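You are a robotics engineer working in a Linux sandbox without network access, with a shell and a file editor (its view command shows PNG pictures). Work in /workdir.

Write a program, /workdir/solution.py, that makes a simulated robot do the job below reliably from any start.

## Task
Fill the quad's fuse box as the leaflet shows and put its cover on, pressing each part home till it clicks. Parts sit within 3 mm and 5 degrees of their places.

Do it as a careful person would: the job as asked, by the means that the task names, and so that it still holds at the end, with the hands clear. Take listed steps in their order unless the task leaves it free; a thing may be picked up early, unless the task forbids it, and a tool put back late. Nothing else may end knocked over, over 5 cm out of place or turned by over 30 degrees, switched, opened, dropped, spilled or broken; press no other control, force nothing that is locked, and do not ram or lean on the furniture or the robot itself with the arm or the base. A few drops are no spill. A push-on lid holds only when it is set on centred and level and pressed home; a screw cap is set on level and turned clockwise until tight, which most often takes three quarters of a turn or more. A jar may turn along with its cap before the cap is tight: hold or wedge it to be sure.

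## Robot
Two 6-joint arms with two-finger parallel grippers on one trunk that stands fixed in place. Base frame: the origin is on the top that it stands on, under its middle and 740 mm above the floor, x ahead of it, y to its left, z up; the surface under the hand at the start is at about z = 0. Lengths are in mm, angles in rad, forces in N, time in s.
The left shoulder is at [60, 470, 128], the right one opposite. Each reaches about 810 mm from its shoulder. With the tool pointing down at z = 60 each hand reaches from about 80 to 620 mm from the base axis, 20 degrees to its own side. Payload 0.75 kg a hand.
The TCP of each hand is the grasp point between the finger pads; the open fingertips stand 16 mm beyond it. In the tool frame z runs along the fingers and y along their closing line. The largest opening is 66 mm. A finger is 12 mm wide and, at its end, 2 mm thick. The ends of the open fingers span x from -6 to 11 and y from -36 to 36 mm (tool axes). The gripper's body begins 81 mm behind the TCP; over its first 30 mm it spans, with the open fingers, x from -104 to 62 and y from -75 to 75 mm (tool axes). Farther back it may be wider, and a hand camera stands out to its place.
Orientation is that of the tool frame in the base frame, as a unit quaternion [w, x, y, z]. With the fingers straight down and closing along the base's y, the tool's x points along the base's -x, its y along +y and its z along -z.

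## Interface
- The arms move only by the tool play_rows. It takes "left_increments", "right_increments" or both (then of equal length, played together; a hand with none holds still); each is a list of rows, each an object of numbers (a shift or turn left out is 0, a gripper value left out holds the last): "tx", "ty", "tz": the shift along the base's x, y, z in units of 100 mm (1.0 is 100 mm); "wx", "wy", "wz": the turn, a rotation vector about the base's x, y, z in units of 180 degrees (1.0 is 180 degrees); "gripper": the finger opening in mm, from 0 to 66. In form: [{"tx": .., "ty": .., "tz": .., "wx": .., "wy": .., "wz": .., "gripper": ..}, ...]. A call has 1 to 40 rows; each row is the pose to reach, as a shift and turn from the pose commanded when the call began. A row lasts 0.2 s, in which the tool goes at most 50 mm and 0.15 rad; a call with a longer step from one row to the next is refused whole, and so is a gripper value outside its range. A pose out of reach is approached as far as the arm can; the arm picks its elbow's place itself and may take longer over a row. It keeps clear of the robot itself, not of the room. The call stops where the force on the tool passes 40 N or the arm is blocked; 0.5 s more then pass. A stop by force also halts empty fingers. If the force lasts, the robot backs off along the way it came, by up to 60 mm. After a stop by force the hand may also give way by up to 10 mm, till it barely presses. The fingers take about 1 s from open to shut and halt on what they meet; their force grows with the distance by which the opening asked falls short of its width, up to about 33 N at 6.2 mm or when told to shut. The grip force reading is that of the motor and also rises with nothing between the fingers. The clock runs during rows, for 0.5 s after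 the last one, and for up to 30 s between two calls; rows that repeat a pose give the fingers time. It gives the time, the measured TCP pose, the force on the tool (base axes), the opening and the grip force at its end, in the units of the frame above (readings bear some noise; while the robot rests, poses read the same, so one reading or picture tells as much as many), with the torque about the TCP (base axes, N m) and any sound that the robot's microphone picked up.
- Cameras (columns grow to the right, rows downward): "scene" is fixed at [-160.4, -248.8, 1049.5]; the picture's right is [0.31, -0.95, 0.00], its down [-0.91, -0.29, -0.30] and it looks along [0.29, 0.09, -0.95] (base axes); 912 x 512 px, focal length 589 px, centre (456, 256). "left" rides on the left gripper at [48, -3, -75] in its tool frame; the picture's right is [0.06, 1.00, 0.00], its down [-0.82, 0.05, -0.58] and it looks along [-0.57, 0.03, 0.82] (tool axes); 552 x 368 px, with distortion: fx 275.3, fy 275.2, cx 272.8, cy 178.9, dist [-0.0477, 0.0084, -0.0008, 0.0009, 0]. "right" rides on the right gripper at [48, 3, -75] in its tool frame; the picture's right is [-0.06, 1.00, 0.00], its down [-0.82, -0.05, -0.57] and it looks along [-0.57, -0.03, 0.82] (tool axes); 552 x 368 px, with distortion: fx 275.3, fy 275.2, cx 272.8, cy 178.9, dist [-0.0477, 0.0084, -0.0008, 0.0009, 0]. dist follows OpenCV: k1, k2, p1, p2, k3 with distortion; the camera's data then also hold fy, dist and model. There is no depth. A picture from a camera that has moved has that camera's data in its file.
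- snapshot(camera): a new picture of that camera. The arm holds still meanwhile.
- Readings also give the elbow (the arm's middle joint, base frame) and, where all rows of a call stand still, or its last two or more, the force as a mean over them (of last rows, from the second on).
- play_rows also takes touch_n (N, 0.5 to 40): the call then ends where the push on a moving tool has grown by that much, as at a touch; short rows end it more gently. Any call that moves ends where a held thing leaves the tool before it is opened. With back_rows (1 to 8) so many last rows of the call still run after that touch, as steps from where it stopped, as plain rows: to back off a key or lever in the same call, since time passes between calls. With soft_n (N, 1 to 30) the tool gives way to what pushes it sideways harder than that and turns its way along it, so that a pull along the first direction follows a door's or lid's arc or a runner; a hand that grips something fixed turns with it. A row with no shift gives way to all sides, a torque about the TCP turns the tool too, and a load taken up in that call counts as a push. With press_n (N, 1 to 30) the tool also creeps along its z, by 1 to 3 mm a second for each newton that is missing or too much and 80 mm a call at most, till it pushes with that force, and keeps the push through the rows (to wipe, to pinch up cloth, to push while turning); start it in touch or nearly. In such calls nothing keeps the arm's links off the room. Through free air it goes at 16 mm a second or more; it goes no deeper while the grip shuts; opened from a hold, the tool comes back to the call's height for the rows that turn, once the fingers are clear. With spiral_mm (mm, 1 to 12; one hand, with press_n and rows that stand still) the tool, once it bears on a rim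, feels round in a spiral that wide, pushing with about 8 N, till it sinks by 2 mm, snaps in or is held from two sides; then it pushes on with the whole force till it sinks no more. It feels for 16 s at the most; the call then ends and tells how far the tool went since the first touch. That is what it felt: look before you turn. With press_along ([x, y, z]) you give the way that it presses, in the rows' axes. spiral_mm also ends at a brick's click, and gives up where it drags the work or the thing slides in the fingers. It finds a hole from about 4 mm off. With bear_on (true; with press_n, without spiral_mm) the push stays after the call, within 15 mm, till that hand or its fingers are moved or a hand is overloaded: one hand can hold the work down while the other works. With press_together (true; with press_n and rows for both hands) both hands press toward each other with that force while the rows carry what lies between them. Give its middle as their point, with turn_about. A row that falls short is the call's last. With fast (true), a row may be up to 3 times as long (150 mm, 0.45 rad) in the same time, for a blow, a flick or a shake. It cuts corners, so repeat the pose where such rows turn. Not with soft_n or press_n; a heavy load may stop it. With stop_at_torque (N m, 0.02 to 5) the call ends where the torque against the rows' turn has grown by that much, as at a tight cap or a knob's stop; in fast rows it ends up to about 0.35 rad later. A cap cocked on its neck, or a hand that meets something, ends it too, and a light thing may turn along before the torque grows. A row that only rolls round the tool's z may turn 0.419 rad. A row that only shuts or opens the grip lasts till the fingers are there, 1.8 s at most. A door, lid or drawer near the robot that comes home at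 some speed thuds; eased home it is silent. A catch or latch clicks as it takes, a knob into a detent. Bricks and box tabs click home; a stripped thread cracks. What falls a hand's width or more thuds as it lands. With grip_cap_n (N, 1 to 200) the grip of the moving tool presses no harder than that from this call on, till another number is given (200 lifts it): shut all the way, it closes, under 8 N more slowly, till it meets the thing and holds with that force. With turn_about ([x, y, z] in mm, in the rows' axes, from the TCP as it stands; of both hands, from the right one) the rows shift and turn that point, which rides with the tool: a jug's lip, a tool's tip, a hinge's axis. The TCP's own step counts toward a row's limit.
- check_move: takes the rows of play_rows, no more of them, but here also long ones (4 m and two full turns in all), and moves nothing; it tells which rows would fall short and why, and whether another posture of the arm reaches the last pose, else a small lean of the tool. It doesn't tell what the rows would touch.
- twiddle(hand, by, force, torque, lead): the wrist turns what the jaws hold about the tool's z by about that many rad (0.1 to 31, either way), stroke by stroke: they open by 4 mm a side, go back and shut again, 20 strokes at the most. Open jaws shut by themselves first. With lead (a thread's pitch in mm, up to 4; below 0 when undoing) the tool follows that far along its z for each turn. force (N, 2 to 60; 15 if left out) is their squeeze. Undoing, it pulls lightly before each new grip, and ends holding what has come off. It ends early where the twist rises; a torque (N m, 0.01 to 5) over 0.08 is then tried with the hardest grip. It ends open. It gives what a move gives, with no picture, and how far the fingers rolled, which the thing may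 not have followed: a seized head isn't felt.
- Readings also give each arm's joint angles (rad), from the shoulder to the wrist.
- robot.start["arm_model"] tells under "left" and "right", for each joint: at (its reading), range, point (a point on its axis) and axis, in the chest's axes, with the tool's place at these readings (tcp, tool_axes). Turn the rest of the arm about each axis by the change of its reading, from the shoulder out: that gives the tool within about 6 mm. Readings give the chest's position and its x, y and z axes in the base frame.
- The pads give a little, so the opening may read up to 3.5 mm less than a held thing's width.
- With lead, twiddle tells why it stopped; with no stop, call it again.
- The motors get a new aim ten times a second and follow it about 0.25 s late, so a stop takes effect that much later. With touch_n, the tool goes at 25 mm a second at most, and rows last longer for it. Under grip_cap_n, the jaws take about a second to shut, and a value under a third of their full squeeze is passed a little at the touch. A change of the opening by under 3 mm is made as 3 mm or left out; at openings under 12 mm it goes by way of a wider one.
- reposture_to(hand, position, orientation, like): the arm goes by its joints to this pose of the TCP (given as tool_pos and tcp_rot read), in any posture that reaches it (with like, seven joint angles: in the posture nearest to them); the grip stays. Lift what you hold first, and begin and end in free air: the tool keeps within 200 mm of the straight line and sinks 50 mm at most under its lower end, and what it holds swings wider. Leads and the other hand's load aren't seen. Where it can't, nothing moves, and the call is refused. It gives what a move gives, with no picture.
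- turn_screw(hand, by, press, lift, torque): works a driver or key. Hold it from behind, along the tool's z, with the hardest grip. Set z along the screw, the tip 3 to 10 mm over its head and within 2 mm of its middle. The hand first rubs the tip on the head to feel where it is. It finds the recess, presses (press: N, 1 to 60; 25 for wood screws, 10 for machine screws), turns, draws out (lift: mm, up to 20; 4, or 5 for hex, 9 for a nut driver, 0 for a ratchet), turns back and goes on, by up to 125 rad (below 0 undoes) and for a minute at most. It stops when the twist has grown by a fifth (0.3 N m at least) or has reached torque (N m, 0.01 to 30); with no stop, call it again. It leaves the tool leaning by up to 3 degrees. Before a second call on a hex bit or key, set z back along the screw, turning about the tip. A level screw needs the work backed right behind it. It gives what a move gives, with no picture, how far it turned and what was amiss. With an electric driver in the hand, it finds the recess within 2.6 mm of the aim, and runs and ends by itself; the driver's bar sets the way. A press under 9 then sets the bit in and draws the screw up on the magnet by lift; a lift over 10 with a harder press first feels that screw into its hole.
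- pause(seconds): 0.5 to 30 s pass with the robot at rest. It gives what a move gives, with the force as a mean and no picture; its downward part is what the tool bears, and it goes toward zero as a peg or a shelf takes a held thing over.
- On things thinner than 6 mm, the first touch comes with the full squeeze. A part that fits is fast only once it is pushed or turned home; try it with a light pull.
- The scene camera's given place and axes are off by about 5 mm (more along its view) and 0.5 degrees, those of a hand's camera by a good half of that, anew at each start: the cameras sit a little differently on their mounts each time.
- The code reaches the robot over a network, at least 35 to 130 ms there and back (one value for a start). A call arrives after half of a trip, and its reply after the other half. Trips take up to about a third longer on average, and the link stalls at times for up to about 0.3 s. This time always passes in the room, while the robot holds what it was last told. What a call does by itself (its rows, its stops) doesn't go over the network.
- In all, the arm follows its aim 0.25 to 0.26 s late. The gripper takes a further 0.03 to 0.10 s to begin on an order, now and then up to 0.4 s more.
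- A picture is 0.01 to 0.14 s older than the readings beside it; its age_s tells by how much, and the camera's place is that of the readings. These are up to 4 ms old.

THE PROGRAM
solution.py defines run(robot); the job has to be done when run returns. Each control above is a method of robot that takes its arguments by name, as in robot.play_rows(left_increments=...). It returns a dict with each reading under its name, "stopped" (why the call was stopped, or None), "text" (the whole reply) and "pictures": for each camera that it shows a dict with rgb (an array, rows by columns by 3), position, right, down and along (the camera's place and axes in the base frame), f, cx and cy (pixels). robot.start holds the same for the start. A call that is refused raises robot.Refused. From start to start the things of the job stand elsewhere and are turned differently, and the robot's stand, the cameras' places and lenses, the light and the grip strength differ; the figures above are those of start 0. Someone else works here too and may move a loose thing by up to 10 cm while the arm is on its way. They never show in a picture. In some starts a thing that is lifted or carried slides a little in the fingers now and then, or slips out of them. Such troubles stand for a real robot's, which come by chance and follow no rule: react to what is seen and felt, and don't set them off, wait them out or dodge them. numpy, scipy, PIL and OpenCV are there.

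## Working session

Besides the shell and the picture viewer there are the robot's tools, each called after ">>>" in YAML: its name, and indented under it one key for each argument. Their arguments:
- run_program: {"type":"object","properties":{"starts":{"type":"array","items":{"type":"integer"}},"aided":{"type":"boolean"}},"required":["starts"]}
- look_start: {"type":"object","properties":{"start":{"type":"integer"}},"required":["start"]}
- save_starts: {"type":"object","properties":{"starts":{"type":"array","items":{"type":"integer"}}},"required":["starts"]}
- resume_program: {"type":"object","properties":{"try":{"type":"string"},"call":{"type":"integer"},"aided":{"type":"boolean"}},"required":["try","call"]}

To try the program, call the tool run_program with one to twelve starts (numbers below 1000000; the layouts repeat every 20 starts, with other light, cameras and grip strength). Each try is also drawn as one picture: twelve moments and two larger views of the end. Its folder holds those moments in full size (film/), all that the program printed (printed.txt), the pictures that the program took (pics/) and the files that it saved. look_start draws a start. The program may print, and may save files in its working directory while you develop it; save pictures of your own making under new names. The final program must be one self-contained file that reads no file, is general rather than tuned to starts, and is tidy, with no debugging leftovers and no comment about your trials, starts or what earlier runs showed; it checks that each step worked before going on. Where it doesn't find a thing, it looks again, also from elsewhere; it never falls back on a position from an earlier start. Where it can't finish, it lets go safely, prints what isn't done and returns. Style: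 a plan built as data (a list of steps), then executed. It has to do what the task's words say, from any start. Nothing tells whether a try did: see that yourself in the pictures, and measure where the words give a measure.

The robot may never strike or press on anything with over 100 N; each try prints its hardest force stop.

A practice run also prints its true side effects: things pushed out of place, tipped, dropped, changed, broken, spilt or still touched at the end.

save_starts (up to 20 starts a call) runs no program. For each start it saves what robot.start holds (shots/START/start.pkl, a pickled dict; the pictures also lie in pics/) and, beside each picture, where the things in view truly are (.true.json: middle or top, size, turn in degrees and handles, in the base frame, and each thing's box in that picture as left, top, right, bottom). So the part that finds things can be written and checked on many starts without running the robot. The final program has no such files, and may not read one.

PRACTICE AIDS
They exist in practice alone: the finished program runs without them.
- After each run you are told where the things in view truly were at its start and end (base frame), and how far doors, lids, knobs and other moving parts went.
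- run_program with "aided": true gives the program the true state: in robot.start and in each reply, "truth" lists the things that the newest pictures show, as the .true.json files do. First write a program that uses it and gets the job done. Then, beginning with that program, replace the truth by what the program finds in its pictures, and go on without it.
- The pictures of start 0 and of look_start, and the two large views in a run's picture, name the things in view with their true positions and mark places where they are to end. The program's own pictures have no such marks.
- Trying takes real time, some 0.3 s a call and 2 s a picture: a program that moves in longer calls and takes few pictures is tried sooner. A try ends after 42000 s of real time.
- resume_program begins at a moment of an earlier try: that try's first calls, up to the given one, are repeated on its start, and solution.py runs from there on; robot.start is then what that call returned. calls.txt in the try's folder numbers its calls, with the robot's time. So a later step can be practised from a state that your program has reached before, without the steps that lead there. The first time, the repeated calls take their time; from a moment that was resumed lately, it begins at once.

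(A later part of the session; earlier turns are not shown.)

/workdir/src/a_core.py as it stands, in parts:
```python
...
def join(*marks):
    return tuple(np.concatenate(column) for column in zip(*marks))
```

```bash
cd /workdir && sed -n 1340,1840p solution.py
```

```text
    def tool_over(self, facing, lean):
        """The tool's pose with the pads on a frame's origin, closing along its x, looking against facing."""
        return turn("x", -lean * facing) @ turn("z", -90 * facing) @ DOWN @ shift(z=7) @ inv(self.hand.tips)

    @staticmethod
    def backed(distance):
        """The tool's step back from a thing that keeps the thing in the camera's view."""
        return shift(x=0.2 * distance, z=-distance)

    def choose_grasp(self, part, source, y):
        """Picks the hand, and its pose in the part's frame, with the best lean that leaves some reach to spare.

        Leans that have just failed come last. Returns how far from its middle the part has to be
        held, which only the cover allows.
        """
        home = self.sources[part.kind.source].guess
        hands = sorted(self.hands, key=lambda hand: np.linalg.norm(hand.shoulder - place(home, (0, y, 0))))
        leans = sorted(LEANS, key=lambda lean: abs(lean - part.kind.lean))
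        choices = [(spare, lean, 0) for spare in (22, 8) for lean in leans] + [(8, -5, 0), (8, -10, 0)]
        if part.kind is COVER_KIND:
            choices += [(14, -10, 30), (14, -10, 45), (8, -10, 60), (4, -20, 65)]
        else:
            choices += [(8, -15, 0), (6, -20, 0), (2, -25, 0)]
        choices.sort(key=lambda choice: choice[1] in self.leans[-2:] or choice[2] > 0)
        for hand, (spare, lean, along) in itertools.product(hands, choices):
            self.clear(hand)
            origin, seat = source.pose(hand) @ shift(y=y), self.box.pose(hand) @ part.seat
            facing = np.sign(place(inv(seat), hand.shoulder)[1])
            self.hand = hand
            self.grasp = shift(y=-facing * along, z=part.kind.pad) @ self.tool_over(facing, lean)
            if hand.reaches(origin @ self.grasp @ self.backed(part.kind.hover), origin @ self.grasp,
                            seat @ shift(z=40) @ self.grasp, seat @ self.grasp @ self.backed(75), spare=spare):
                self.leans += [lean] * (not along)
                return -facing * along
        raise Stuck("it is out of reach")

    def pick(self, source, grasp, kind):
        """Comes down over a thing, looking again and again, and shuts the fingers on it."""
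        hand = self.hand

        def over(height):
            return source.pose(hand) @ grasp @ self.backed(height)

        def look_down(height, leeway):
            view = self.see(source, NEAR)
            if apart(over(height), hand.pose) > leeway:
                source.guess = upright(source.pose(hand), source.height)
                raise Stuck(f"the {source.name} has been moved")
            return view

        self.travel(over(kind.hover), kind.opening)
        view = look_down(kind.hover, 50)
        source.confirm(view, inv(view.pose) @ source.pose(hand))
        hand.settle(over(kind.hover), 5, 3)
        for height, leeway in ((35, 15), (12, 8)):
            hand.settle(over(height), 1 + height / 20, 3, pace=source.approach)
            look_down(height, leeway)
        hand.settle(over(0), 0.8, pace=source.approach)
        hand.grip(0)
        if not -4.5 < hand.opening - kind.width < kind.leeway:
            hand.grip(kind.opening)
            raise Stuck("the fingers didn't close on it")
        hand.least_opening = kind.width - 6

    def take(self, part):
        kind, source = part.kind, self.sources[part.kind.source]
        if kind is FUSE_KIND and not source.colours:
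            self.read_rack()
        y = home = source.place_of(part)
        if kind is RELAY_KIND and not source.parts:
            source, y = self.stand_up(), 0
        along = self.choose_grasp(part, source, y)
        hand, self.views = self.hand, {}
        if not along:
            self.travel(self.box.pose(hand) @ part.seat @ self.grasp @ self.backed(75), 66)
            self.see(self.box, NEAR)
        self.pick(source, shift(y=y) @ self.grasp, kind)
        self.held, self.nudge = inv(self.grasp), np.zeros(2)
        self.back = part._replace(seat=shift(y=home + 1.2 * along))
        source.parts.pop(y, None)
        start, up = hand.pose, source.pose(hand)[:3, 2]
        for height in (8, 18, 62):
            hand.move(shift(*(height * up)) @ start, pace=15)
        self.feel(part, hand.look())

    def awkward(self):
        """Whether the fingertips hold the part too low, or too far from its middle, to press it home."""
        _, along, above = (inv(self.held) @ self.hand.tips)[:3, 3]
        return above < 1.5 or abs(along) > 15

    def feel(self, part, view, low=False):
        """Updates where the part sits in the hand. Low in its seat little of it shows, so it counts for less."""
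        hand, prior = self.hand, self.hand.mount @ self.held
        if part.kind is COVER_KIND:
            pose, merit = find_held_cover(view, prior)
        else:
            if hand.side in self.box.poses:
                nearer = {y: body for y, body in self.box.parts.items() if (y - part.seat[1, 3]) * self.grasp[1, 0] > 0}
                blocks = [b for y, body in nearer.items() for b in moved(body, y=y)]
                view = view.without(shade(view, inv(view.pose) @ self.box.pose(hand), blocks, 3))
            extras = [] if low else part.kind.extras
            pose, merit = find_held(view, prior, hand.seen_tips, part.body, extras)
            if merit < 0.5:
                pose, merit = find_held(view, pose, hand.seen_tips, part.body, extras)
        corners = grid_of((14, 14), (4, 4), (12, 12)) + (0, 0, 12)
        still = np.abs(view.project(pose, corners) - view.project(prior, corners)).max() < 1
        if merit < (0.7 if part.kind is COVER_KIND else 0.5):
            raise Stuck("it doesn't show clearly in the fingers")
        share = 0.35 if still else 1
        if low:
            share = min(share, np.radians(4) / (abs(untwist(inv(prior) @ pose)[3]) + 1e-6))
        self.held = inv(hand.mount) @ blend(prior, pose, share)
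        if self.awkward():
            raise Stuck("it isn't held as it has to be")

    # ------------------------------------------------------------ putting a part in

    def seat(self, part):
        return (self.sources[part.kind.source] if part is self.back else self.box).pose(self.hand) @ part.seat

    def offset(self, part):
        """Where the held part's lowest point is from its seat: across, along and above."""
        pose = inv(self.seat(part)) @ self.hand.pose @ self.held
        tip = place(pose, (0, 0, 0 if part.kind is COVER_KIND else -part.kind.prongs))
        return tip[:2], pose[2, 3]

    def over_seat(self, part, height, aim=(0, 0)):
        return self.seat(part) @ shift(*aim, height) @ inv(self.held)

    def aim(self, part):
        """Brings the part down to just over its seat, looking at both on the way."""
        hand, kind = self.hand, part.kind
        slant = (inv(self.held)[1, 2] - np.clip(inv(self.held)[1, 2], -0.17, 0.17)) * (kind is not COVER_KIND)
        for height, back, spread in ((52, 90, AGAIN), (33, 65, AGAIN), (14, 0, CLOSE), (5, 0, CLOSE)):
            hover = self.over_seat(part, kind.prongs + height, self.nudge - (0, back * slant))
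            if height > 40:
                self.travel(hover)
            hand.settle(hover, 0.5 + height / 12, 2.2 + height / 10, 4)
            view = hand.look()
            if kind is COVER_KIND:
                if height > 40:
                    self.feel(part, view)
                elif abs(self.tipped(view)) > 1.5:
                    raise Stuck("it moved in the fingers")
                self.see(self.box.veiled(), spread, through_cover(view, hand.mount @ self.held))
            else:
                self.feel(part, view)
                self.see(self.box, spread, view.without(shade(view, hand.mount @ self.held, part.body + kind.extras)))

    def tipped(self, view):
        """By how many degrees the cover has tipped in the fingers, going by its top's edges alone."""
        prior, pads = self.hand.mount @ self.held, shift(z=COVER_KIND.pad)
        starts = [prior @ pads @ turn("x", degrees) @ inv(pads) for degrees in (0, -3, 3)]
        fits = [track_cover(view, start, prior, (0.1, 0.3, 0.4, 0.05, 0.002, 0.002), False) for start in starts]
        pose, share = max(fits, key=lambda fit: round(fit[1], 1))
        change = untwist(inv(prior) @ pose)
        if share < 0.45 or abs(change[2]) > 1.5:
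            raise Stuck("it moved in the fingers")
        return np.degrees(change[3])

    def sink(self, part, aim, step, stalled):
        """One step down toward the seat; tells whether the part followed."""
        height, down = self.offset(part)[1], -self.seat(part)[:3, 2]
        self.hand.follow([self.over_seat(part, height - step, aim)] * 3, push=down * 2.5 * stalled)
        return height - self.offset(part)[1] > min(0.4, 0.5 * max(step, 0.4))

    def eased(self, part, aim):
        """Gives up an aim that the seat pushes back against."""
        force = (self.hand.force @ self.seat(part)[:3, :3])[:2]
        excess = force - np.clip(force, -TOUCH, TOUCH)
        return np.where(excess == 0, aim, self.offset(part)[0] + np.clip(0.1 * excess, -0.8, 0.8))

    def enter(self, part):
        """Lowers the part into the mouth of its seat, feeling about for it where it lands beside it."""
        hand, probes, aim, followed, patience = self.hand, iter(PROBES + self.nudge), self.nudge, True, 0
        for _ in range(60):
            offset, height = self.offset(part)
            if height < part.kind.prongs - part.kind.entry:
                return (aim + offset) / 2
            aim = self.eased(part, aim)
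            miss = np.linalg.norm((offset - aim) / (1.4, 1))
            if hand.force[2] > TOUCH and not followed:
                patience -= 1
                if patience < 0 or miss < 0.45:
                    aim, patience = np.array(next(probes, (np.nan, 0))), 2
                if np.isnan(aim[0]):
                    break
                followed = self.sink(part, aim, -0.3 * (hand.force[2] > TOUCH + 3), False)
            else:
                step = 1.5 if miss < 0.7 and hand.force[2] < TOUCH else 0.6
                followed = self.sink(part, aim, step, not followed and hand.force[2] < TOUCH)
        raise Stuck("it doesn't find its way in")

    def push_home(self, part, aim, hardest):
        """Pushes on till there is a click, yielding a little to the seat but not so far as to tip the part."""
        hand, followed = self.hand, True
        for _ in range(45):
            offset, height = self.offset(part)
            jammed = hand.force[2] > hardest or np.linalg.norm(hand.force[:2]) > SIDEWAYS or hand.reply["stopped"]
            if hand.clicked or jammed or height < -4:
                break
            if height > part.kind.prongs - 2:
                raise Stuck("it came out of its seat again")
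            aim = self.eased(part, aim)
            given = np.clip((offset - aim) / 2, (-1, -0.2), (1, 0.2))
            followed = self.sink(part, aim + given, 2 if followed and hand.force[2] < 5 else 1, not followed)

    def confirm_entry(self, part):
        """Looks whether the part went in itself, rather than giving way in the fingers."""
        view = self.hand.look()
        if part.kind is COVER_KIND:
            degrees = self.tipped(view)
            if self.offset(part)[1] + 87 * abs(np.radians(degrees)) > LEDGE - 2:
                self.nudge = np.clip(self.nudge + (0, 0.9 * np.sign(degrees)), -2, 2)
                raise Stuck("it caught on the box's edge")
        else:
            self.feel(part, view, low=True)
            if self.offset(part)[1] > part.kind.prongs - 2:
                raise Stuck("it caught beside its slots")

    @contextlib.contextmanager
    def in_touch(self):
        """Lets the hand bear on things, and takes its push off again afterwards."""
        hand = self.hand
        lag, hand.clicked, hand.touching = hand.lag, False, True
        try:
            yield
        finally:
            hand.relax(lag)
            hand.touching = False

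    def insert(self, part):
        with self.in_touch():
            slack = self.enter(part) - self.offset(part)[0]
            self.confirm_entry(part)
            self.push_home(part, self.offset(part)[0] + slack, HARDEST)
        if not self.hand.clicked:
            raise Stuck("it doesn't click")
        if part.kind is not COVER_KIND and part.name not in self.redone and self.crookedness(part) > 3.3:
            self.redone.add(part.name)
            with contextlib.suppress(Slipped):  # If the fingers slide off, it stays where it clicked.
                self.withdraw()
                raise Stuck("it sat crooked")

    def crookedness(self, part):
        """The clicked part's angle to its seat, in degrees."""
        with contextlib.suppress(Stuck):
            self.feel(part, self.hand.look(), low=True)
        return tilt(inv(self.seat(part)) @ self.hand.pose @ self.held)

    def release(self, part):
        self.hand.grip(part.kind.opening)
        self.held = None
        self.withdraw()

    def fit(self, part):
        if self.held is None:
            self.take(part)
        self.aim(part)
        self.insert(part)
        self.release(part)
        if not self.hand.clicked:
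            raise Stuck("it came loose again")
        if part.kind is not COVER_KIND:
            self.box.parts[part.seat[1, 3]] = seated(part.body)

    # ------------------------------------------------------------ fetching a dropped relay

    def squared(self, point, degrees=0):
        """A frame on the bench under the point, with its y toward the working hand's shoulder or turned from there."""
        x, y = self.hand.shoulder[:2] - point[:2]
        return shift(*point[:2]) @ turn("z", np.degrees(np.arctan2(-x, y)) + degrees)

    def wrist_turn(self, pose):
        return heading(inv(self.squared(pose[:3, 3])) @ pose)

    def crowding(self, poses):
        """For each pose of the tool, the share of the room round the gripper that no picture shows to be free."""
        poses = np.array(poses)
        points = HULL @ poses[:, :3, :3].transpose(0, 2, 1) + poses[:, None, :3, 3]
        free = np.any([free_in(view, points) for view in self.overview], 0)
        return 1 - (free & (np.linalg.norm(points[..., :2], axis=-1) > MAST)).mean(1)

    def find_spot(self, lean):
        """A frame on the bench over which the hand has room to stand upright and to lean that far."""
        tools = [shift(z=14) @ self.tool_over(1, degrees) for degrees in (lean, 0)]
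        spots = [self.squared(point, degrees) for point in BENCH[::7] for degrees in (-25, 0, 25)
                 if 230 < np.linalg.norm((point - self.hand.shoulder)[:2]) < 560]
        wrist = place(tools[0], (0, 0, -200))
        spots = [spot for spot in spots if 200 < np.linalg.norm(place(spot, wrist) - self.hand.shoulder) < 565]
        turned = [turn("z", degrees) @ tools[1] for degrees in (-90, 90)]
        crowds = sum(weight * self.crowding([spot @ tool for spot in spots])
                     for weight, tool in zip((1, 1, 0.4, 0.4), tools + turned))
        tools.append(shift(z=14) @ self.tool_over(1, lean - 6))
        for index in np.argsort(crowds)[:60]:
            if self.hand.reaches(*(shift(z=z) @ spots[index] @ tool for tool in tools for z in (0, 80)), spare=15):
                return spots[index]
        raise Stuck("there is no room to turn the dropped relay over")

    def strays_from(self, over, leans):
        """Looks down from over a frame for what may be a dropped relay; the ones in the box don't count."""
        hand = self.hand
        goal = next(filter(hand.reaches, (over @ self.tool_over(1, lean) for lean in leans)), None)
        if goal is None:
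            return []
        self.travel(goal, 66)
        view = hand.look()
        view = view.without(hand.fingers(view))
        strays = [Stray(hand, view, rest, pose) for _, rest, pose in find_strays(view)]
        seats = place(self.box.pose(hand), [(0, y, 0) for y in self.box.parts])
        return [stray for stray in strays if np.linalg.norm((seats - stray.guess[:3, 3])[:, :2], axis=1).min() > 26]

    def hunt(self):
        """Looks for the dropped relay from high up, and at each likely thing again from near by.

        What the fingers have failed to get twice may be something else, and is passed over.
        """
        rack, box = self.sources["relays"].guess[:3, 3], place(self.box.guess, (0, RELAY_WAYS[1], 0))
        middle = (rack + box) / 2
        stations = ((rack, 0, 0), (box, 0, 0), (middle, 0, 0), (middle, 0, 95),
                    (rack, 0, 95), (rack, 70, 0), (rack, -70, 0))
        aside = shift(*self.dice.uniform(-40, 40, 2) * (self.faults > 1))
        overs = (aside @ self.squared(point, degrees) @ shift(y=back, z=200) for point, degrees, back in stations)
        afar = (stray.guess for over in overs for stray in self.strays_from(over, (-15, 0, -25))[:3])
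        for guess in itertools.chain([] if self.dropped is None else [self.dropped], afar):
            for stray in self.strays_from(self.squared(guess[:3, 3]) @ shift(y=20, z=110), (0, -15, 15, -30)):
                misses = sum(apart(stray.guess, miss) < 20 for miss in self.misses)
                if apart(stray.guess, guess) < 120 and misses < 2:
                    self.dropped, self.misses = stray.guess, self.misses + [stray.guess]
                    return stray
        self.misses = []
        raise Stuck("a relay was dropped and is nowhere to be seen")

    def set_down(self, goal):
        """Carries what is held to this pose of the tool, and lets it go once it bears on something."""
        hand, stalled = self.hand, False
        halfway = np.maximum((hand.pose + goal)[:3, 3] / 2, (150, -np.inf, 0))
        hand.move(shift(z=110 - hand.pose[2, 3]) @ hand.pose, pace=15)
        hand.move(self.squared(halfway) @ shift(z=130) @ self.tool_over(1, 0))
        hand.move(shift(z=80) @ goal)
        hand.settle(shift(z=22) @ goal, 3, 3)
        with self.in_touch():
            while not (stalled and hand.force[2] > TOUCH) and hand.pose[2, 3] > goal[2, 3] - 25:
                height = hand.pose[2, 3]
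                hand.follow([shift(z=height - 2 - goal[2, 3]) @ goal] * 3, push=(0, 0, -2.5 * stalled))
                stalled = height - hand.pose[2, 3] < 0.5
        hand.grip(56)
        hand.move(hand.pose @ self.backed(70), pace=15)

    def carry(self, stray, grasp, kind, goal):
        self.pick(stray, grasp, kind)
        start, self.dropped, self.misses = self.hand.pose, goal, []
        try:
            self.set_down(goal)
        finally:
            if self.hand.least_opening:
                self.set_down(start)

    def neighbours(self, stray):
        """The things near a dropped relay: each one's pose, if possible from the same picture, and tall blocks."""
        for known in self.located():
            if apart(known.guess, stray.guess) < 160:
                thing = copy.copy(known)
                thing.poses = {self.hand.side: known.pose(self.hand)}
                with contextlib.suppress(Lost):
                    self.see(thing, NEAR, stray.view)
                yield thing.pose(self.hand), [b for b in thing.shape() if b.colour and b.high[2] - b.low[2] > 5]

    def transfer(self, stray, wanted):
        """Takes the dropped relay from above to the wanted pose, or as near to its heading as the wrist turns.

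        A grip across the pins, the wider way, comes late because they catch in the pad.
        """
        hand, options, neighbours = self.hand, [], list(self.neighbours(stray))
        for (hold, width, skew), lean in itertools.product(stray.holds(), (0, -15, 15, -28)):
            kind = RELAY_KIND._replace(width=width, leeway=1.5 + skew / 3, opening=width + 14 + skew / 5)
            grasp, needed = hold @ self.tool_over(1, lean), self.wrist_turn(wanted @ hold)
            short = np.clip(needed, -100, 100) - needed
            poses = [stray.guess @ grasp, wanted @ turn("z", short) @ grasp]
            room = min([5] + [clearance(poses[0] @ hand.tips, kind.opening, *neighbour) for neighbour in neighbours])
            cost = (8 * self.crowding(poses).sum() - room / 2 + abs(short) / 90 + abs(lean) / 50
                    + width / 4 + skew / 25 + (self.wrist_turn(stray.guess @ hold) / 125) ** 6)
            options.append((cost + self.dice.exponential(0.15) * self.faults, grasp, kind, poses))
        for _, grasp, kind, poses in sorted(options, key=lambda option: option[0]):
            if all(hand.reaches(pose @ self.backed(60), pose, spare=6) for pose in poses):
                return self.carry(stray, grasp, kind, poses[1])
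        raise Stuck("the dropped relay is out of reach")

    def stand_up(self):
        """Moves the dropped relay about and rolls it over till it stands on its pins, turned like the box."""
        self.hand = hand = self.nearest_hand(self.sources["relays"])
        if not self.overview:
            self.views.clear()
            self.overview = [self.view_from(None, None)] + [self.view_from(hand, lookout) for lookout in LOOKOUTS]
            with contextlib.suppress(Stuck):  # The cover only matters here if it is in the fingers' way.
                self.survey(self.sources["cover"])
        pick_spot, put_spot = (self.find_spot(lean) for lean in ROLL)
        for _ in range(7):
            stray = self.hunt()
            if stray.rest.standing:
                if abs(heading(inv(self.box.guess) @ stray.guess)) < 50:
                    return stray
                self.transfer(stray, shift(*put_spot[:2, 3], 11) @ turn("z", heading(self.box.guess)))
                continue
            turns = QUARTERS if stray.rest is ON_HEAD else (0,)
            degrees = min(turns, key=lambda at: abs(heading(inv(pick_spot) @ stray.guess @ turn("z", at))))
            off = inv(pick_spot) @ stray.guess @ turn("z", degrees)
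            if np.linalg.norm(off[:2, 3]) > 25 or abs(heading(off)) > 20:
                self.transfer(stray, pick_spot)
            else:
                height = 14 if stray.rest is ON_HEAD else 23.5
                self.carry(stray, shift(z=14) @ turn("z", degrees) @ self.tool_over(1, ROLL[0]), RELAY_KIND,
                           put_spot @ shift(z=height) @ self.tool_over(1, ROLL[1]))
        raise Stuck("the dropped relay doesn't stay on its pins")

    # ------------------------------------------------------------ trying again

    def put_back(self):
        """Returns the held part to where it came from."""
        part, source = self.back, self.sources[self.back.kind.source]
        self.withdraw()
        self.travel(self.over_seat(part, part.kind.prongs + 45))
        self.hand.settle(self.over_seat(part, part.kind.prongs + 5), 0.8)
        self.nudge = np.zeros(2)
        with self.in_touch():
            self.push_home(part, self.enter(part), BUMP)
        self.release(part)
        if part.kind is COVER_KIND:
            source.guess, source.poses = upright(self.seat(part), 0), {self.hand.side: self.seat(part)}
        else:
            source.parts[part.seat[1, 3]] = part.body

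    def attempt(self, action, *arguments):
        """Does a step, starting it over after a fault; tells what is wrong if it can't be done."""
        trouble, self.leans = None, []
        for self.faults in range(9):
            try:
                if trouble:
                    self.recover(trouble, afresh=self.faults % 3 == 0)
                action(self, *arguments)
                return None
            except self.troubles as fault:
                trouble = fault
        return trouble

    def recover(self, trouble, afresh):
        if isinstance(trouble, Slipped):
            self.held = None
        self.withdraw()
        if self.held is not None and (afresh or self.awkward()):
            self.put_back()
        if isinstance(trouble, Lost) and self.held is None and not isinstance(trouble.thing, Stray):
            trouble.thing.doubt()
            self.survey(trouble.thing)

    def give_up(self):
        """Puts back what is held, or else sets it down where it came from, and takes the hands clear."""
        with contextlib.suppress(*self.troubles):
            self.withdraw()
            if self.held is not None:
                self.put_back()
        with contextlib.suppress(*self.troubles):
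            if self.held is not None and self.hand.least_opening:
                self.set_down(self.over_seat(self.back, self.back.kind.prongs))
        with contextlib.suppress(*self.troubles):
            self.clear()

    def find(self, name):
        self.survey(self.sources.get(name, self.box))


def plan():
    """The leaflet's steps, in its order."""
    fuses = [Part(name + " fuse", FUSE_KIND, name, fuse(COLOURS[name]), shift(y=FUSE_WAYS[name]))
             for name in ("yellow", "red", "green", "orange", "blue")]
    relays = [Part(name + " relay", RELAY_KIND, None, RELAY, shift(y=y))
              for name, y in zip(("winch", "lamps"), RELAY_WAYS)]
    cover = Part("cover", COVER_KIND, None, COVER, shift(z=-LEDGE))
    return ([("find the " + name, Job.find, name) for name in ("box", "fuses", "relays")]
            + [("fit the " + part.name, Job.fit, part) for part in fuses + relays]
            + [("find the cover", Job.find, "cover"), ("fit the cover", Job.fit, cover),
               ("take the hands clear", Job.clear)])


def run(robot):
    job, steps = Job(robot), plan()
    for number, (_, *step) in enumerate(steps):
        trouble = job.attempt(*step)
        if trouble:
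            job.give_up()
            print(f"Stopped: {trouble}. Not done:", ", ".join(left[0] for left in steps[number:-1] or steps[-1:]))
            return
    print("The fuse box is filled and covered.")
```

```bash
cd /workdir && cat > tl.py <<'E'
import sys,glob
for d in sorted(glob.glob('runs/%s_*'%sys.argv[1])):
    rows=[l.split() for l in open(d+'/calls.txt') if l.strip()]
    s=''.join({'play_rows':'.','snapshot':'S','check_move':'C'}.get(r[3],'?') for r in rows)
    groups=[];last=-9
    for i,c in enumerate(s):
        if c=='C':
            if i-last>3: groups.append(i)
            last=i
    segs=[(a+1,b-a,s[a:b].count('S')) for a,b in zip(groups,groups[1:]+[len(s)])]
    print(d[-4:],len(groups),' '.join('%d:%dc/%dS'%x for x in segs))
E
python tl.py 037; echo; python tl.py 033; for d in runs/033_*; do echo "$d $(grep -ci 'fault' $d/notes.txt 2>/dev/null)"; done
```

```text
1145 9 4:4c/1S 8:53c/11S 61:55c/11S 116:54c/11S 170:51c/11S 221:59c/11S 280:57c/11S 337:59c/12S 396:54c/10S
1148 16 27:5c/1S 32:4c/1S 36:18c/6S 54:5c/1S 59:4c/1S 63:21c/7S 84:4c/1S 88:53c/11S 141:61c/11S 202:59c/11S 261:59c/11S 320:51c/11S 371:54c/11S 425:70c/12S 495:12c/3S 507:55c/10S
1149 9 6:4c/1S 10:56c/11S 66:51c/11S 117:51c/11S 168:55c/11S 223:52c/11S 275:51c/11S 326:79c/14S 405:52c/10S
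1150 9 9:5c/1S 14:54c/11S 68:48c/11S 116:57c/11S 173:58c/11S 231:90c/16S 321:57c/11S 378:71c/12S 449:55c/10S
1151 9 4:4c/1S 8:60c/11S 68:58c/11S 126:64c/11S 190:59c/11S 249:57c/11S 306:54c/11S 360:58c/12S 418:56c/10S
1153 9 9:5c/1S 14:53c/11S 67:55c/11S 122:51c/11S 173:52c/11S 225:54c/11S 279:53c/11S 332:104c/15S 436:56c/10S
1155 9 4:4c/1S 8:55c/11S 63:56c/11S 119:54c/11S 173:56c/11S 229:52c/11S 281:54c/11S 335:71c/12S 406:53c/10S
1157 9 4:4c/1S 8:52c/11S 60:56c/11S 116:55c/11S 171:53c/11S 224:53c/11S 277:52c/11S 329:70c/12S 399:55c/10S
1158 11 4:4c/1S 8:52c/11S 60:56c/11S 116:58c/11S 174:55c/11S 229:53c/11S 282:56c/11S 338:75c/12S 413:34c/3S 447:62c/4S 509:61c/10S
1159 11 4:4c/1S 8:55c/11S 63:53c/11S 116:63c/11S 179:56c/11S 235:49c/11S 284:93c/16S 377:103c/17S 480:39c/4S 519:61c/4S 580:54c/10S
1160 10 15:5c/1S 20:4c/1S 24:61c/11S 85:50c/11S 135:53c/11S 188:66c/11S 254:56c/11S 310:54c/11S 364:80c/15S 444:54c/10S
1166 9 24:4c/1S 28:50c/11S 78:54c/11S 132:57c/11S 189:60c/11S 249:51c/11S 300:56c/11S 356:76c/12S 432:55c/10S

1060 9 6:4c/1S 10:60c/11S 70:54c/11S 124:60c/11S 184:56c/11S 240:55c/11S 295:56c/11S 351:81c/15S 432:67c/11S
1061 9 4:4c/1S 8:54c/11S 62:54c/11S 116:57c/11S 173:51c/11S 224:60c/11S 284:55c/11S 339:70c/12S 409:56c/11S
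1062 9 4:4c/1S 8:58c/11S 66:54c/11S 120:57c/11S 177:54c/11S 231:57c/11S 288:61c/11S 349:71c/12S 420:57c/11S
1063 9 4:4c/1S 8:56c/11S 64:50c/11S 114:60c/11S 174:57c/11S 231:59c/11S 290:53c/11S 343:74c/12S 417:54c/11S
1064 9 9:5c/1S 14:54c/11S 68:52c/11S 120:58c/11S 178:55c/11S 233:59c/11S 292:53c/11S 345:73c/12S 418:58c/11S
1065 19 6:4c/1S 10:53c/11S 63:51c/11S 114:54c/11S 168:56c/11S 224:58c/11S 282:55c/11S 337:37c/11S 374:12c/1S 386:4c/1S 390:33c/3S 423:31c/4S 454:4c/1S 458:12c/3S 470:14c/1S 484:33c/3S 517:4c/1S 521:58c/12S 579:53c/11S
1066 11 9:5c/1S 14:4c/1S 18:55c/11S 73:53c/11S 126:62c/11S 188:57c/11S 245:53c/11S 298:57c/11S 355:76c/12S 431:13c/3S 444:56c/11S
1067 9 4:4c/1S 8:53c/11S 61:52c/11S 113:52c/11S 165:52c/11S 217:57c/11S 274:54c/11S 328:72c/12S 400:58c/11S
1071 9 9:5c/1S 14:86c/16S 100:57c/11S 157:58c/11S 215:56c/11S 271:56c/11S 327:54c/11S 381:61c/12S 442:58c/11S
1072 9 4:4c/1S 8:62c/11S 70:58c/11S 128:58c/11S 186:60c/11S 246:59c/11S 305:52c/11S 357:78c/12S 435:51c/11S
1074 10 4:4c/1S 8:55c/11S 63:51c/11S 114:60c/11S 174:54c/11S 228:56c/11S 284:56c/11S 340:75c/18S 415:20c/4S 435:55c/11S
1076 9 4:4c/1S 8:56c/11S 64:58c/11S 122:59c/11S 181:67c/11S 248:60c/11S 308:53c/11S 361:55c/12S 416:56c/11S
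runs/033_start1060 0
runs/033_start1061 0
runs/033_start1062 0
runs/033_start1063 0
runs/033_start1064 0
runs/033_start1065 2
runs/033_start1066 1
runs/033_start1067 0
runs/033_start1071 1
runs/033_start1072 0
runs/033_start1074 1
runs/033_start1076 0
```

```bash
cd /workdir && cat build.sh && sh build.sh && wc -l solution.py && sed -n 1,200p dev.py | head -120
```

```text
cd /workdir; if [ "$1" = final ]; then cat src/[a-z]_*.py | grep -v 'self\.note(' > solution.py; else cat src/[a-z]_*.py dbg.py dev.py $1 > solution.py; fi; python -m py_compile solution.py
1925 solution.py

NOTES=[]
def _truth(job,hand,part):
    key=part.colour or part.name.split()[-1]
    tr=[t for t in hand.reply.get('truth',[]) or [] if key in t['name']]
    return sorted(tr,key=lambda t:np.linalg.norm(t['centre']-hand.pose[:3,3]))[:1]
def _note(self,tag,*a):
    n=len(self.robot.log); P=lambda *x: print(n,' '.join(' '.join(map(str,x)).split()),file=LOG,flush=True)
    if tag=='see':
        thing,view,pose,merit,wide,prior=a
        sl=slot_marks(view,pose,2,thing.shape())[3] if isinstance(thing,Box) else np.zeros(0)
        P(f'see {thing.name} m {merit:.2f} w {wide[0]} sl {(sl>0).sum()//2}/{len(sl)//2}',pd(inv(prior)@pose).round(1))
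        draw(view,[(pose,CROWN),(pose,RIM)] if thing.name=='cover' else [(pose,thing.shape())],f'd{n:03d}_see')
        NOTES.append((n,tag,thing.name,view.pose@pose,view.pose@prior,merit,list(thing.parts),len(thing.blocks)==1,self.held))
    elif tag=='feel':
        part,view,pose,share,hand,still=a
        P(f'feel {part.name} s {share:.2f} {"S"*int(still)}',pd(self.grasp@inv(hand.mount)@pose).round(1),hand.opening)
        draw(view,[(pose,CROWN),(pose,RIM)] if part.name=='cover' else [(pose,part.body+part.kind.extras)],f'd{n:03d}_feel')
        NOTES.append((n,tag,part.name,inv(hand.mount)@pose,self.held,share,self.grasp,hand.mount,np.packbits(view.mask>.5)))
    elif tag=='shifted':
        view,pose,share,change=a; P(f'shifted s {share:.2f}',change[:3].round(1),np.degrees(change[3:]).round(1)); draw(view,[(pose,CROWN)],f'd{n:03d}_shift')
    elif tag=='strays':
        view,strays=a; tr=[(t['centre'],t['tilt'],t['yaw']) for t in self.hand.reply.get('truth',[]) or [] if 'relay' in t['name']]
        P('strays',view.pose[:3,3].round(),[('S' if s.rest is ON_SIDE else 'H' if s.rest is ON_HEAD else 'P' if s.rest is ON_PINS else 'R',*s.guess[:3,3].round().astype(int).tolist(),round(heading(s.guess)),round(tilt(s.guess))) for s in strays[:4]],tr)
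        draw(view,[(inv(view.pose)@s.guess,s.blocks) for s in strays[:3]],f'd{n:03d}_strays')
    elif tag=='neighbours':
        stray,nb=a; draw(stray.view,[(inv(stray.view.pose)@p,b) for p,b in nb],f'd{n:03d}_nb')
    elif tag=='survey':
        thing,station,hits,number=a; P('survey',thing.name,station[0] and station[0].side,station[1],[(round(h[0]+.55,2),*h[2][:2,3].round().astype(int).tolist()) for h in hits if h[1]==number])
    elif tag in('colours','fault'):
        P(tag,*a)
        if tag=='fault': print(n,'FAULT',str(a[0])[:100])
    else:
        hand,part=a[:2]; Q=inv(self.seat(part))@hand.pose@self.held; off,h=self.offset(part)
        P(tag,*([a[2].round(1)] if len(a)>2 else []),off.round(1),'h',h.round(1),pd(Q)[3:].round(1),hand.force.round(0),hand.reply.get('heard') or '',*[(t['centre'],t['tilt'],t['yaw']) for t in _truth(self,hand,part)],(hand.reply['stopped'] or '')[-90:])
        NOTES.append((n,tag,part.name,off,h,pd(Q),hand.force,hand.reply.get('heard')))
Job.note=_note
_play=Hand.play
def _play2(self,commands,grip=None,slack=None):
    try: _play(self,commands,grip,slack)
    finally:
        r=self.reply; n=len(self.robot.log)
        if 'out of reach' in r['text']: print(n,'SHORT',[l for l in r['text'].split('\n') if 'out of reach' in l][0][55:],file=LOG)
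        if r.get('heard') not in (None,'snap'): print(n,'HEARD',r['heard'])
        NOTES.append((n,'play',self.side,self.lag,self.pose,self.joints,self.touching,r['stopped']))
Hand.play=_play2
_run=run
def run(robot):
    global LOG
    LOG=open('notes.txt','w'); robot=Rec(robot)
    try: _run(robot); robot.snapshot(camera='scene')
    finally: import resource; print('MB',resource.getrusage(0).ru_maxrss//1024,end=' '); robot.save(); pickle.dump(NOTES,open('notes.pkl','wb')); print('cpu',round(os.times()[0]))
```

>>> run_program:
  starts: [1148,1150,1153,1159,1168,1188]
  aided: true

```text
start 1148: the program ran to its end; ended at 1066 s after 620 calls; force stops 0; side effects: none; picture: runs/038_start1148/film.png
truly, at the start (base frame, mm): yellow maxi fuse middle [128.0, 100.0, 23.0], turned -90.0 degrees; green maxi fuse middle [128.0, 220.0, 23.0], turned -90.0 degrees; orange maxi fuse middle [128.0, 60.0, 23.0], turned -90.0 degrees; red maxi fuse middle [128.0, 140.0, 23.0], turned -90.0 degrees; blue maxi fuse middle [128.0, 260.0, 23.0], turned -90.0 degrees; cube relay middle [103.0, -281.0, 26.0], turned -90.0 degrees; cube relay middle [103.0, -339.0, 26.0], turned -90.0 degrees; clear fuse cover middle [248.0, -317.0, 23.0], turned -104.0 degrees; fuse box leaflet middle [420.0, -343.0, 133.0], turned -91.0 degrees; white maxi fuse middle [128.0, 180.0, 23.0], turned -90.0 degrees; flashlight middle [438.0, 485.0, 22.0], turned -35.0 degrees
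truly, at the end (base frame, mm): yellow maxi fuse middle [127.0, -47.0, 37.0], turned -90.0 degrees; green maxi fuse middle [128.0, -101.0, 38.0], turned -90.0 degrees; orange maxi fuse middle [127.0, -83.0, 38.0], turned -90.0 degrees; red maxi fuse middle [127.0, -29.0, 38.0], turned -90.0 degrees; blue maxi fuse middle [127.0, -65.0, 38.0], turned -90.0 degrees; cube relay middle [128.0, -129.0, 41.0], turned -91.0 degrees; cube relay middle [128.0, -163.0, 41.0], turned -90.0 degrees; clear fuse cover middle [128.0, -100.0, 40.0], turned -90.0 degrees; fuse box leaflet middle [420.0, -343.0, 133.0], turned -91.0 degrees; flashlight middle [438.0, 485.0, 22.0], turned -35.0 degrees; white maxi fuse middle [128.0, 180.0, 23.0], turned -90.0 degrees
39 FAULT the fuse rack isn't where it was seen
261 FAULT the hand doesn't get there
269 FAULT the hand doesn't get there
299 FAULT it came out of its seat again
The fuse box is filled and covered.
MB 230 cpu 407

start 1150: the program ran to its end; ended at 1167 s after 595 calls; force stops 0; side effects: none; picture: runs/038_start1150/film.png
truly, at the start (base frame, mm): yellow maxi fuse middle [128.0, 100.0, 23.0], turned -90.0 degrees; green maxi fuse middle [128.0, 220.0, 23.0], turned -90.0 degrees; orange maxi fuse middle [128.0, 60.0, 23.0], turned -90.0 degrees; red maxi fuse middle [128.0, 140.0, 23.0], turned -90.0 degrees; blue maxi fuse middle [128.0, 260.0, 23.0], turned -90.0 degrees; cube relay middle [103.0, -281.0, 26.0], turned -90.0 degrees; cube relay middle [103.0, -339.0, 26.0], turned -90.0 degrees; clear fuse cover middle [187.0, -325.0, 23.0], turned -76.0 degrees; fuse box leaflet middle [375.0, -326.0, 133.0], turned -86.0 degrees; white maxi fuse middle [128.0, 180.0, 23.0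], turned -90.0 degrees; flashlight middle [438.0, 485.0, 22.0], turned -35.0 degrees
truly, at the end (base frame, mm): yellow maxi fuse middle [128.0, -47.0, 38.0], turned -90.0 degrees; green maxi fuse middle [129.0, -101.0, 38.0], turned -90.0 degrees; orange maxi fuse middle [128.0, -83.0, 38.0], turned -90.0 degrees; red maxi fuse middle [129.0, -29.0, 38.0], turned -90.0 degrees; blue maxi fuse middle [129.0, -65.0, 38.0], turned -90.0 degrees; cube relay middle [128.0, -129.0, 40.0], turned -90.0 degrees; cube relay middle [128.0, -163.0, 40.0], turned -89.0 degrees; clear fuse cover middle [208.0, -274.0, 25.0], turned -96.0 degrees; fuse box leaflet middle [375.0, -326.0, 133.0], turned -86.0 degrees; flashlight middle [438.0, 485.0, 22.0], turned -35.0 degrees; white maxi fuse middle [128.0, 180.0, 23.0], turned -90.0 degrees
452 FAULT it slipped out of the fingers
461 FAULT the cover isn't where it was seen
488 FAULT the cover is nowhere to be seen
496 FAULT the cover isn't where it was seen
523 FAULT the cover is nowhere to be seen
531 FAULT the cover isn't where it was seen
558 FAULT the cover is nowhere to be seen
566 FAULT the cover isn't where it was seen
593 FAULT the cover is nowhere to be seen
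Stopped: the cover is nowhere to be seen. Not done: fit the cover
MB 230 cpu 510

start 1153: the program ran to its end; ended at 863 s after 495 calls; force stops 0; side effects: none; picture: runs/038_start1153/film.png
truly, at the start (base frame, mm): yellow maxi fuse middle [128.0, 100.0, 23.0], turned -90.0 degrees; green maxi fuse middle [128.0, 220.0, 23.0], turned -90.0 degrees; orange maxi fuse middle [128.0, 60.0, 23.0], turned -90.0 degrees; red maxi fuse middle [128.0, 140.0, 23.0], turned -90.0 degrees; blue maxi fuse middle [128.0, 260.0, 23.0], turned -90.0 degrees; cube relay middle [103.0, -281.0, 26.0], turned -90.0 degrees; cube relay middle [103.0, -339.0, 26.0], turned -90.0 degrees; clear fuse cover middle [200.0, -328.0, 23.0], turned -98.0 degrees; fuse box leaflet middle [378.0, -307.0, 133.0], turned -81.0 degrees; white maxi fuse middle [128.0, 180.0, 23.0], turned -90.0 degrees; flashlight middle [438.0, 485.0, 22.0], turned -35.0 degrees
truly, at the end (base frame, mm): yellow maxi fuse middle [128.0, -47.0, 38.0], turned -90.0 degrees; green maxi fuse middle [129.0, -101.0, 38.0], turned -90.0 degrees; orange maxi fuse middle [128.0, -83.0, 38.0], turned -90.0 degrees; red maxi fuse middle [128.0, -29.0, 38.0], turned -90.0 degrees; blue maxi fuse middle [129.0, -65.0, 38.0], turned -90.0 degrees; cube relay middle [128.0, -129.0, 41.0], turned -90.0 degrees; cube relay middle [128.0, -163.0, 41.0], turned -90.0 degrees; clear fuse cover middle [128.0, -100.0, 40.0], turned -90.0 degrees; fuse box leaflet middle [378.0, -307.0, 133.0], turned -81.0 degrees; flashlight middle [438.0, 485.0, 22.0], turned -35.0 degrees; white maxi fuse middle [128.0, 180.0, 23.0], turned -90.0 degrees
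The fuse box is filled and covered.
MB 230 cpu 320

start 1159: the program ran to its end; ended at 816 s after 501 calls; force stops 0; side effects: none; picture: runs/038_start1159/film.png
truly, at the start (base frame, mm): yellow maxi fuse middle [128.0, 100.0, 23.0], turned -90.0 degrees; green maxi fuse middle [128.0, 220.0, 23.0], turned -90.0 degrees; orange maxi fuse middle [128.0, 60.0, 23.0], turned -90.0 degrees; red maxi fuse middle [128.0, 140.0, 23.0], turned -90.0 degrees; blue maxi fuse middle [128.0, 260.0, 23.0], turned -90.0 degrees; cube relay middle [103.0, -281.0, 26.0], turned -90.0 degrees; cube relay middle [103.0, -339.0, 26.0], turned -90.0 degrees; clear fuse cover middle [194.0, -374.0, 23.0], turned -85.0 degrees; fuse box leaflet middle [381.0, -296.0, 133.0], turned -99.0 degrees; white maxi fuse middle [128.0, 180.0, 23.0], turned -90.0 degrees; flashlight middle [438.0, 485.0, 22.0], turned -35.0 degrees
truly, at the end (base frame, mm): yellow maxi fuse middle [129.0, -47.0, 38.0], turned -90.0 degrees; green maxi fuse middle [128.0, -101.0, 38.0], turned -90.0 degrees; orange maxi fuse middle [128.0, -83.0, 38.0], turned -90.0 degrees; red maxi fuse middle [128.0, -29.0, 38.0], turned -90.0 degrees; blue maxi fuse middle [128.0, -65.0, 38.0], turned -90.0 degrees; cube relay middle [128.0, -129.0, 41.0], turned -90.0 degrees; cube relay middle [128.0, -162.0, 41.0], turned -90.0 degrees; clear fuse cover middle [128.0, -100.0, 40.0], turned -90.0 degrees; fuse box leaflet middle [381.0, -296.0, 133.0], turned -99.0 degrees; flashlight middle [438.0, 485.0, 22.0], turned -35.0 degrees; white maxi fuse middle [128.0, 180.0, 23.0], turned -90.0 degrees
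443 FAULT the cover has been moved
The fuse box is filled and covered.
MB 230 cpu 320

start 1168: the program ran to its end; ended at 899 s after 544 calls; force stops 0; side effects: none; picture: runs/038_start1168/film.png
truly, at the start (base frame, mm): yellow maxi fuse middle [128.0, 100.0, 23.0], turned -90.0 degrees; green maxi fuse middle [128.0, 220.0, 23.0], turned -90.0 degrees; orange maxi fuse middle [128.0, 60.0, 23.0], turned -90.0 degrees; red maxi fuse middle [128.0, 140.0, 23.0], turned -90.0 degrees; blue maxi fuse middle [128.0, 260.0, 23.0], turned -90.0 degrees; cube relay middle [103.0, -281.0, 26.0], turned -90.0 degrees; cube relay middle [103.0, -339.0, 26.0], turned -90.0 degrees; clear fuse cover middle [248.0, -317.0, 23.0], turned -104.0 degrees; fuse box leaflet middle [420.0, -343.0, 133.0], turned -91.0 degrees; white maxi fuse middle [128.0, 180.0, 23.0], turned -90.0 degrees; flashlight middle [438.0, 485.0, 22.0], turned -35.0 degrees
truly, at the end (base frame, mm): yellow maxi fuse middle [127.0, -47.0, 38.0], turned -90.0 degrees; green maxi fuse middle [127.0, -101.0, 38.0], turned -90.0 degrees; orange maxi fuse middle [128.0, -83.0, 38.0], turned -90.0 degrees; red maxi fuse middle [128.0, -29.0, 39.0], turned -90.0 degrees; blue maxi fuse middle [127.0, -65.0, 38.0], turned -90.0 degrees; cube relay middle [128.0, -129.0, 40.0], turned -90.0 degrees; cube relay middle [128.0, -163.0, 40.0], turned -90.0 degrees; clear fuse cover middle [128.0, -100.0, 40.0], turned -90.0 degrees; fuse box leaflet middle [420.0, -343.0, 133.0], turned -91.0 degrees; flashlight middle [438.0, 485.0, 22.0], turned -35.0 degrees; white maxi fuse middle [128.0, 180.0, 23.0], turned -90.0 degrees
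311 FAULT it stands the other way round
321 FAULT it stands the other way round
330 FAULT it stands the other way round
345 FAULT it stands the other way round
The fuse box is filled and covered.
MB 230 cpu 324

start 1188: the program ran to its end; ended at 837 s after 503 calls; force stops 0; side effects: none; picture: runs/038_start1188/film.png
truly, at the start (base frame, mm): yellow maxi fuse middle [128.0, 100.0, 23.0], turned -90.0 degrees; green maxi fuse middle [128.0, 220.0, 23.0], turned -90.0 degrees; orange maxi fuse middle [128.0, 60.0, 23.0], turned -90.0 degrees; red maxi fuse middle [128.0, 140.0, 23.0], turned -90.0 degrees; blue maxi fuse middle [128.0, 260.0, 23.0], turned -90.0 degrees; cube relay middle [103.0, -281.0, 26.0], turned -90.0 degrees; cube relay middle [103.0, -339.0, 26.0], turned -90.0 degrees; clear fuse cover middle [248.0, -317.0, 23.0], turned -104.0 degrees; fuse box leaflet middle [420.0, -343.0, 133.0], turned -91.0 degrees; white maxi fuse middle [128.0, 180.0, 23.0], turned -90.0 degrees; flashlight middle [438.0, 485.0, 22.0], turned -35.0 degrees
truly, at the end (base frame, mm): yellow maxi fuse middle [127.0, -47.0, 38.0], turned -90.0 degrees; green maxi fuse middle [127.0, -101.0, 38.0], turned -90.0 degrees; orange maxi fuse middle [127.0, -83.0, 38.0], turned -90.0 degrees; red maxi fuse middle [127.0, -29.0, 38.0], turned -90.0 degrees; blue maxi fuse middle [128.0, -65.0, 38.0], turned -90.0 degrees; cube relay middle [128.0, -129.0, 41.0], turned -90.0 degrees; cube relay middle [128.0, -163.0, 40.0], turned -90.0 degrees; clear fuse cover middle [128.0, -100.0, 40.0], turned -90.0 degrees; fuse box leaflet middle [420.0, -343.0, 133.0], turned -91.0 degrees; flashlight middle [438.0, 485.0, 22.0], turned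 -35.0 degrees; white maxi fuse middle [128.0, 180.0, 23.0], turned -90.0 degrees
468 FAULT it caught on the box's edge
The fuse box is filled and covered.
MB 232 cpu 302
```

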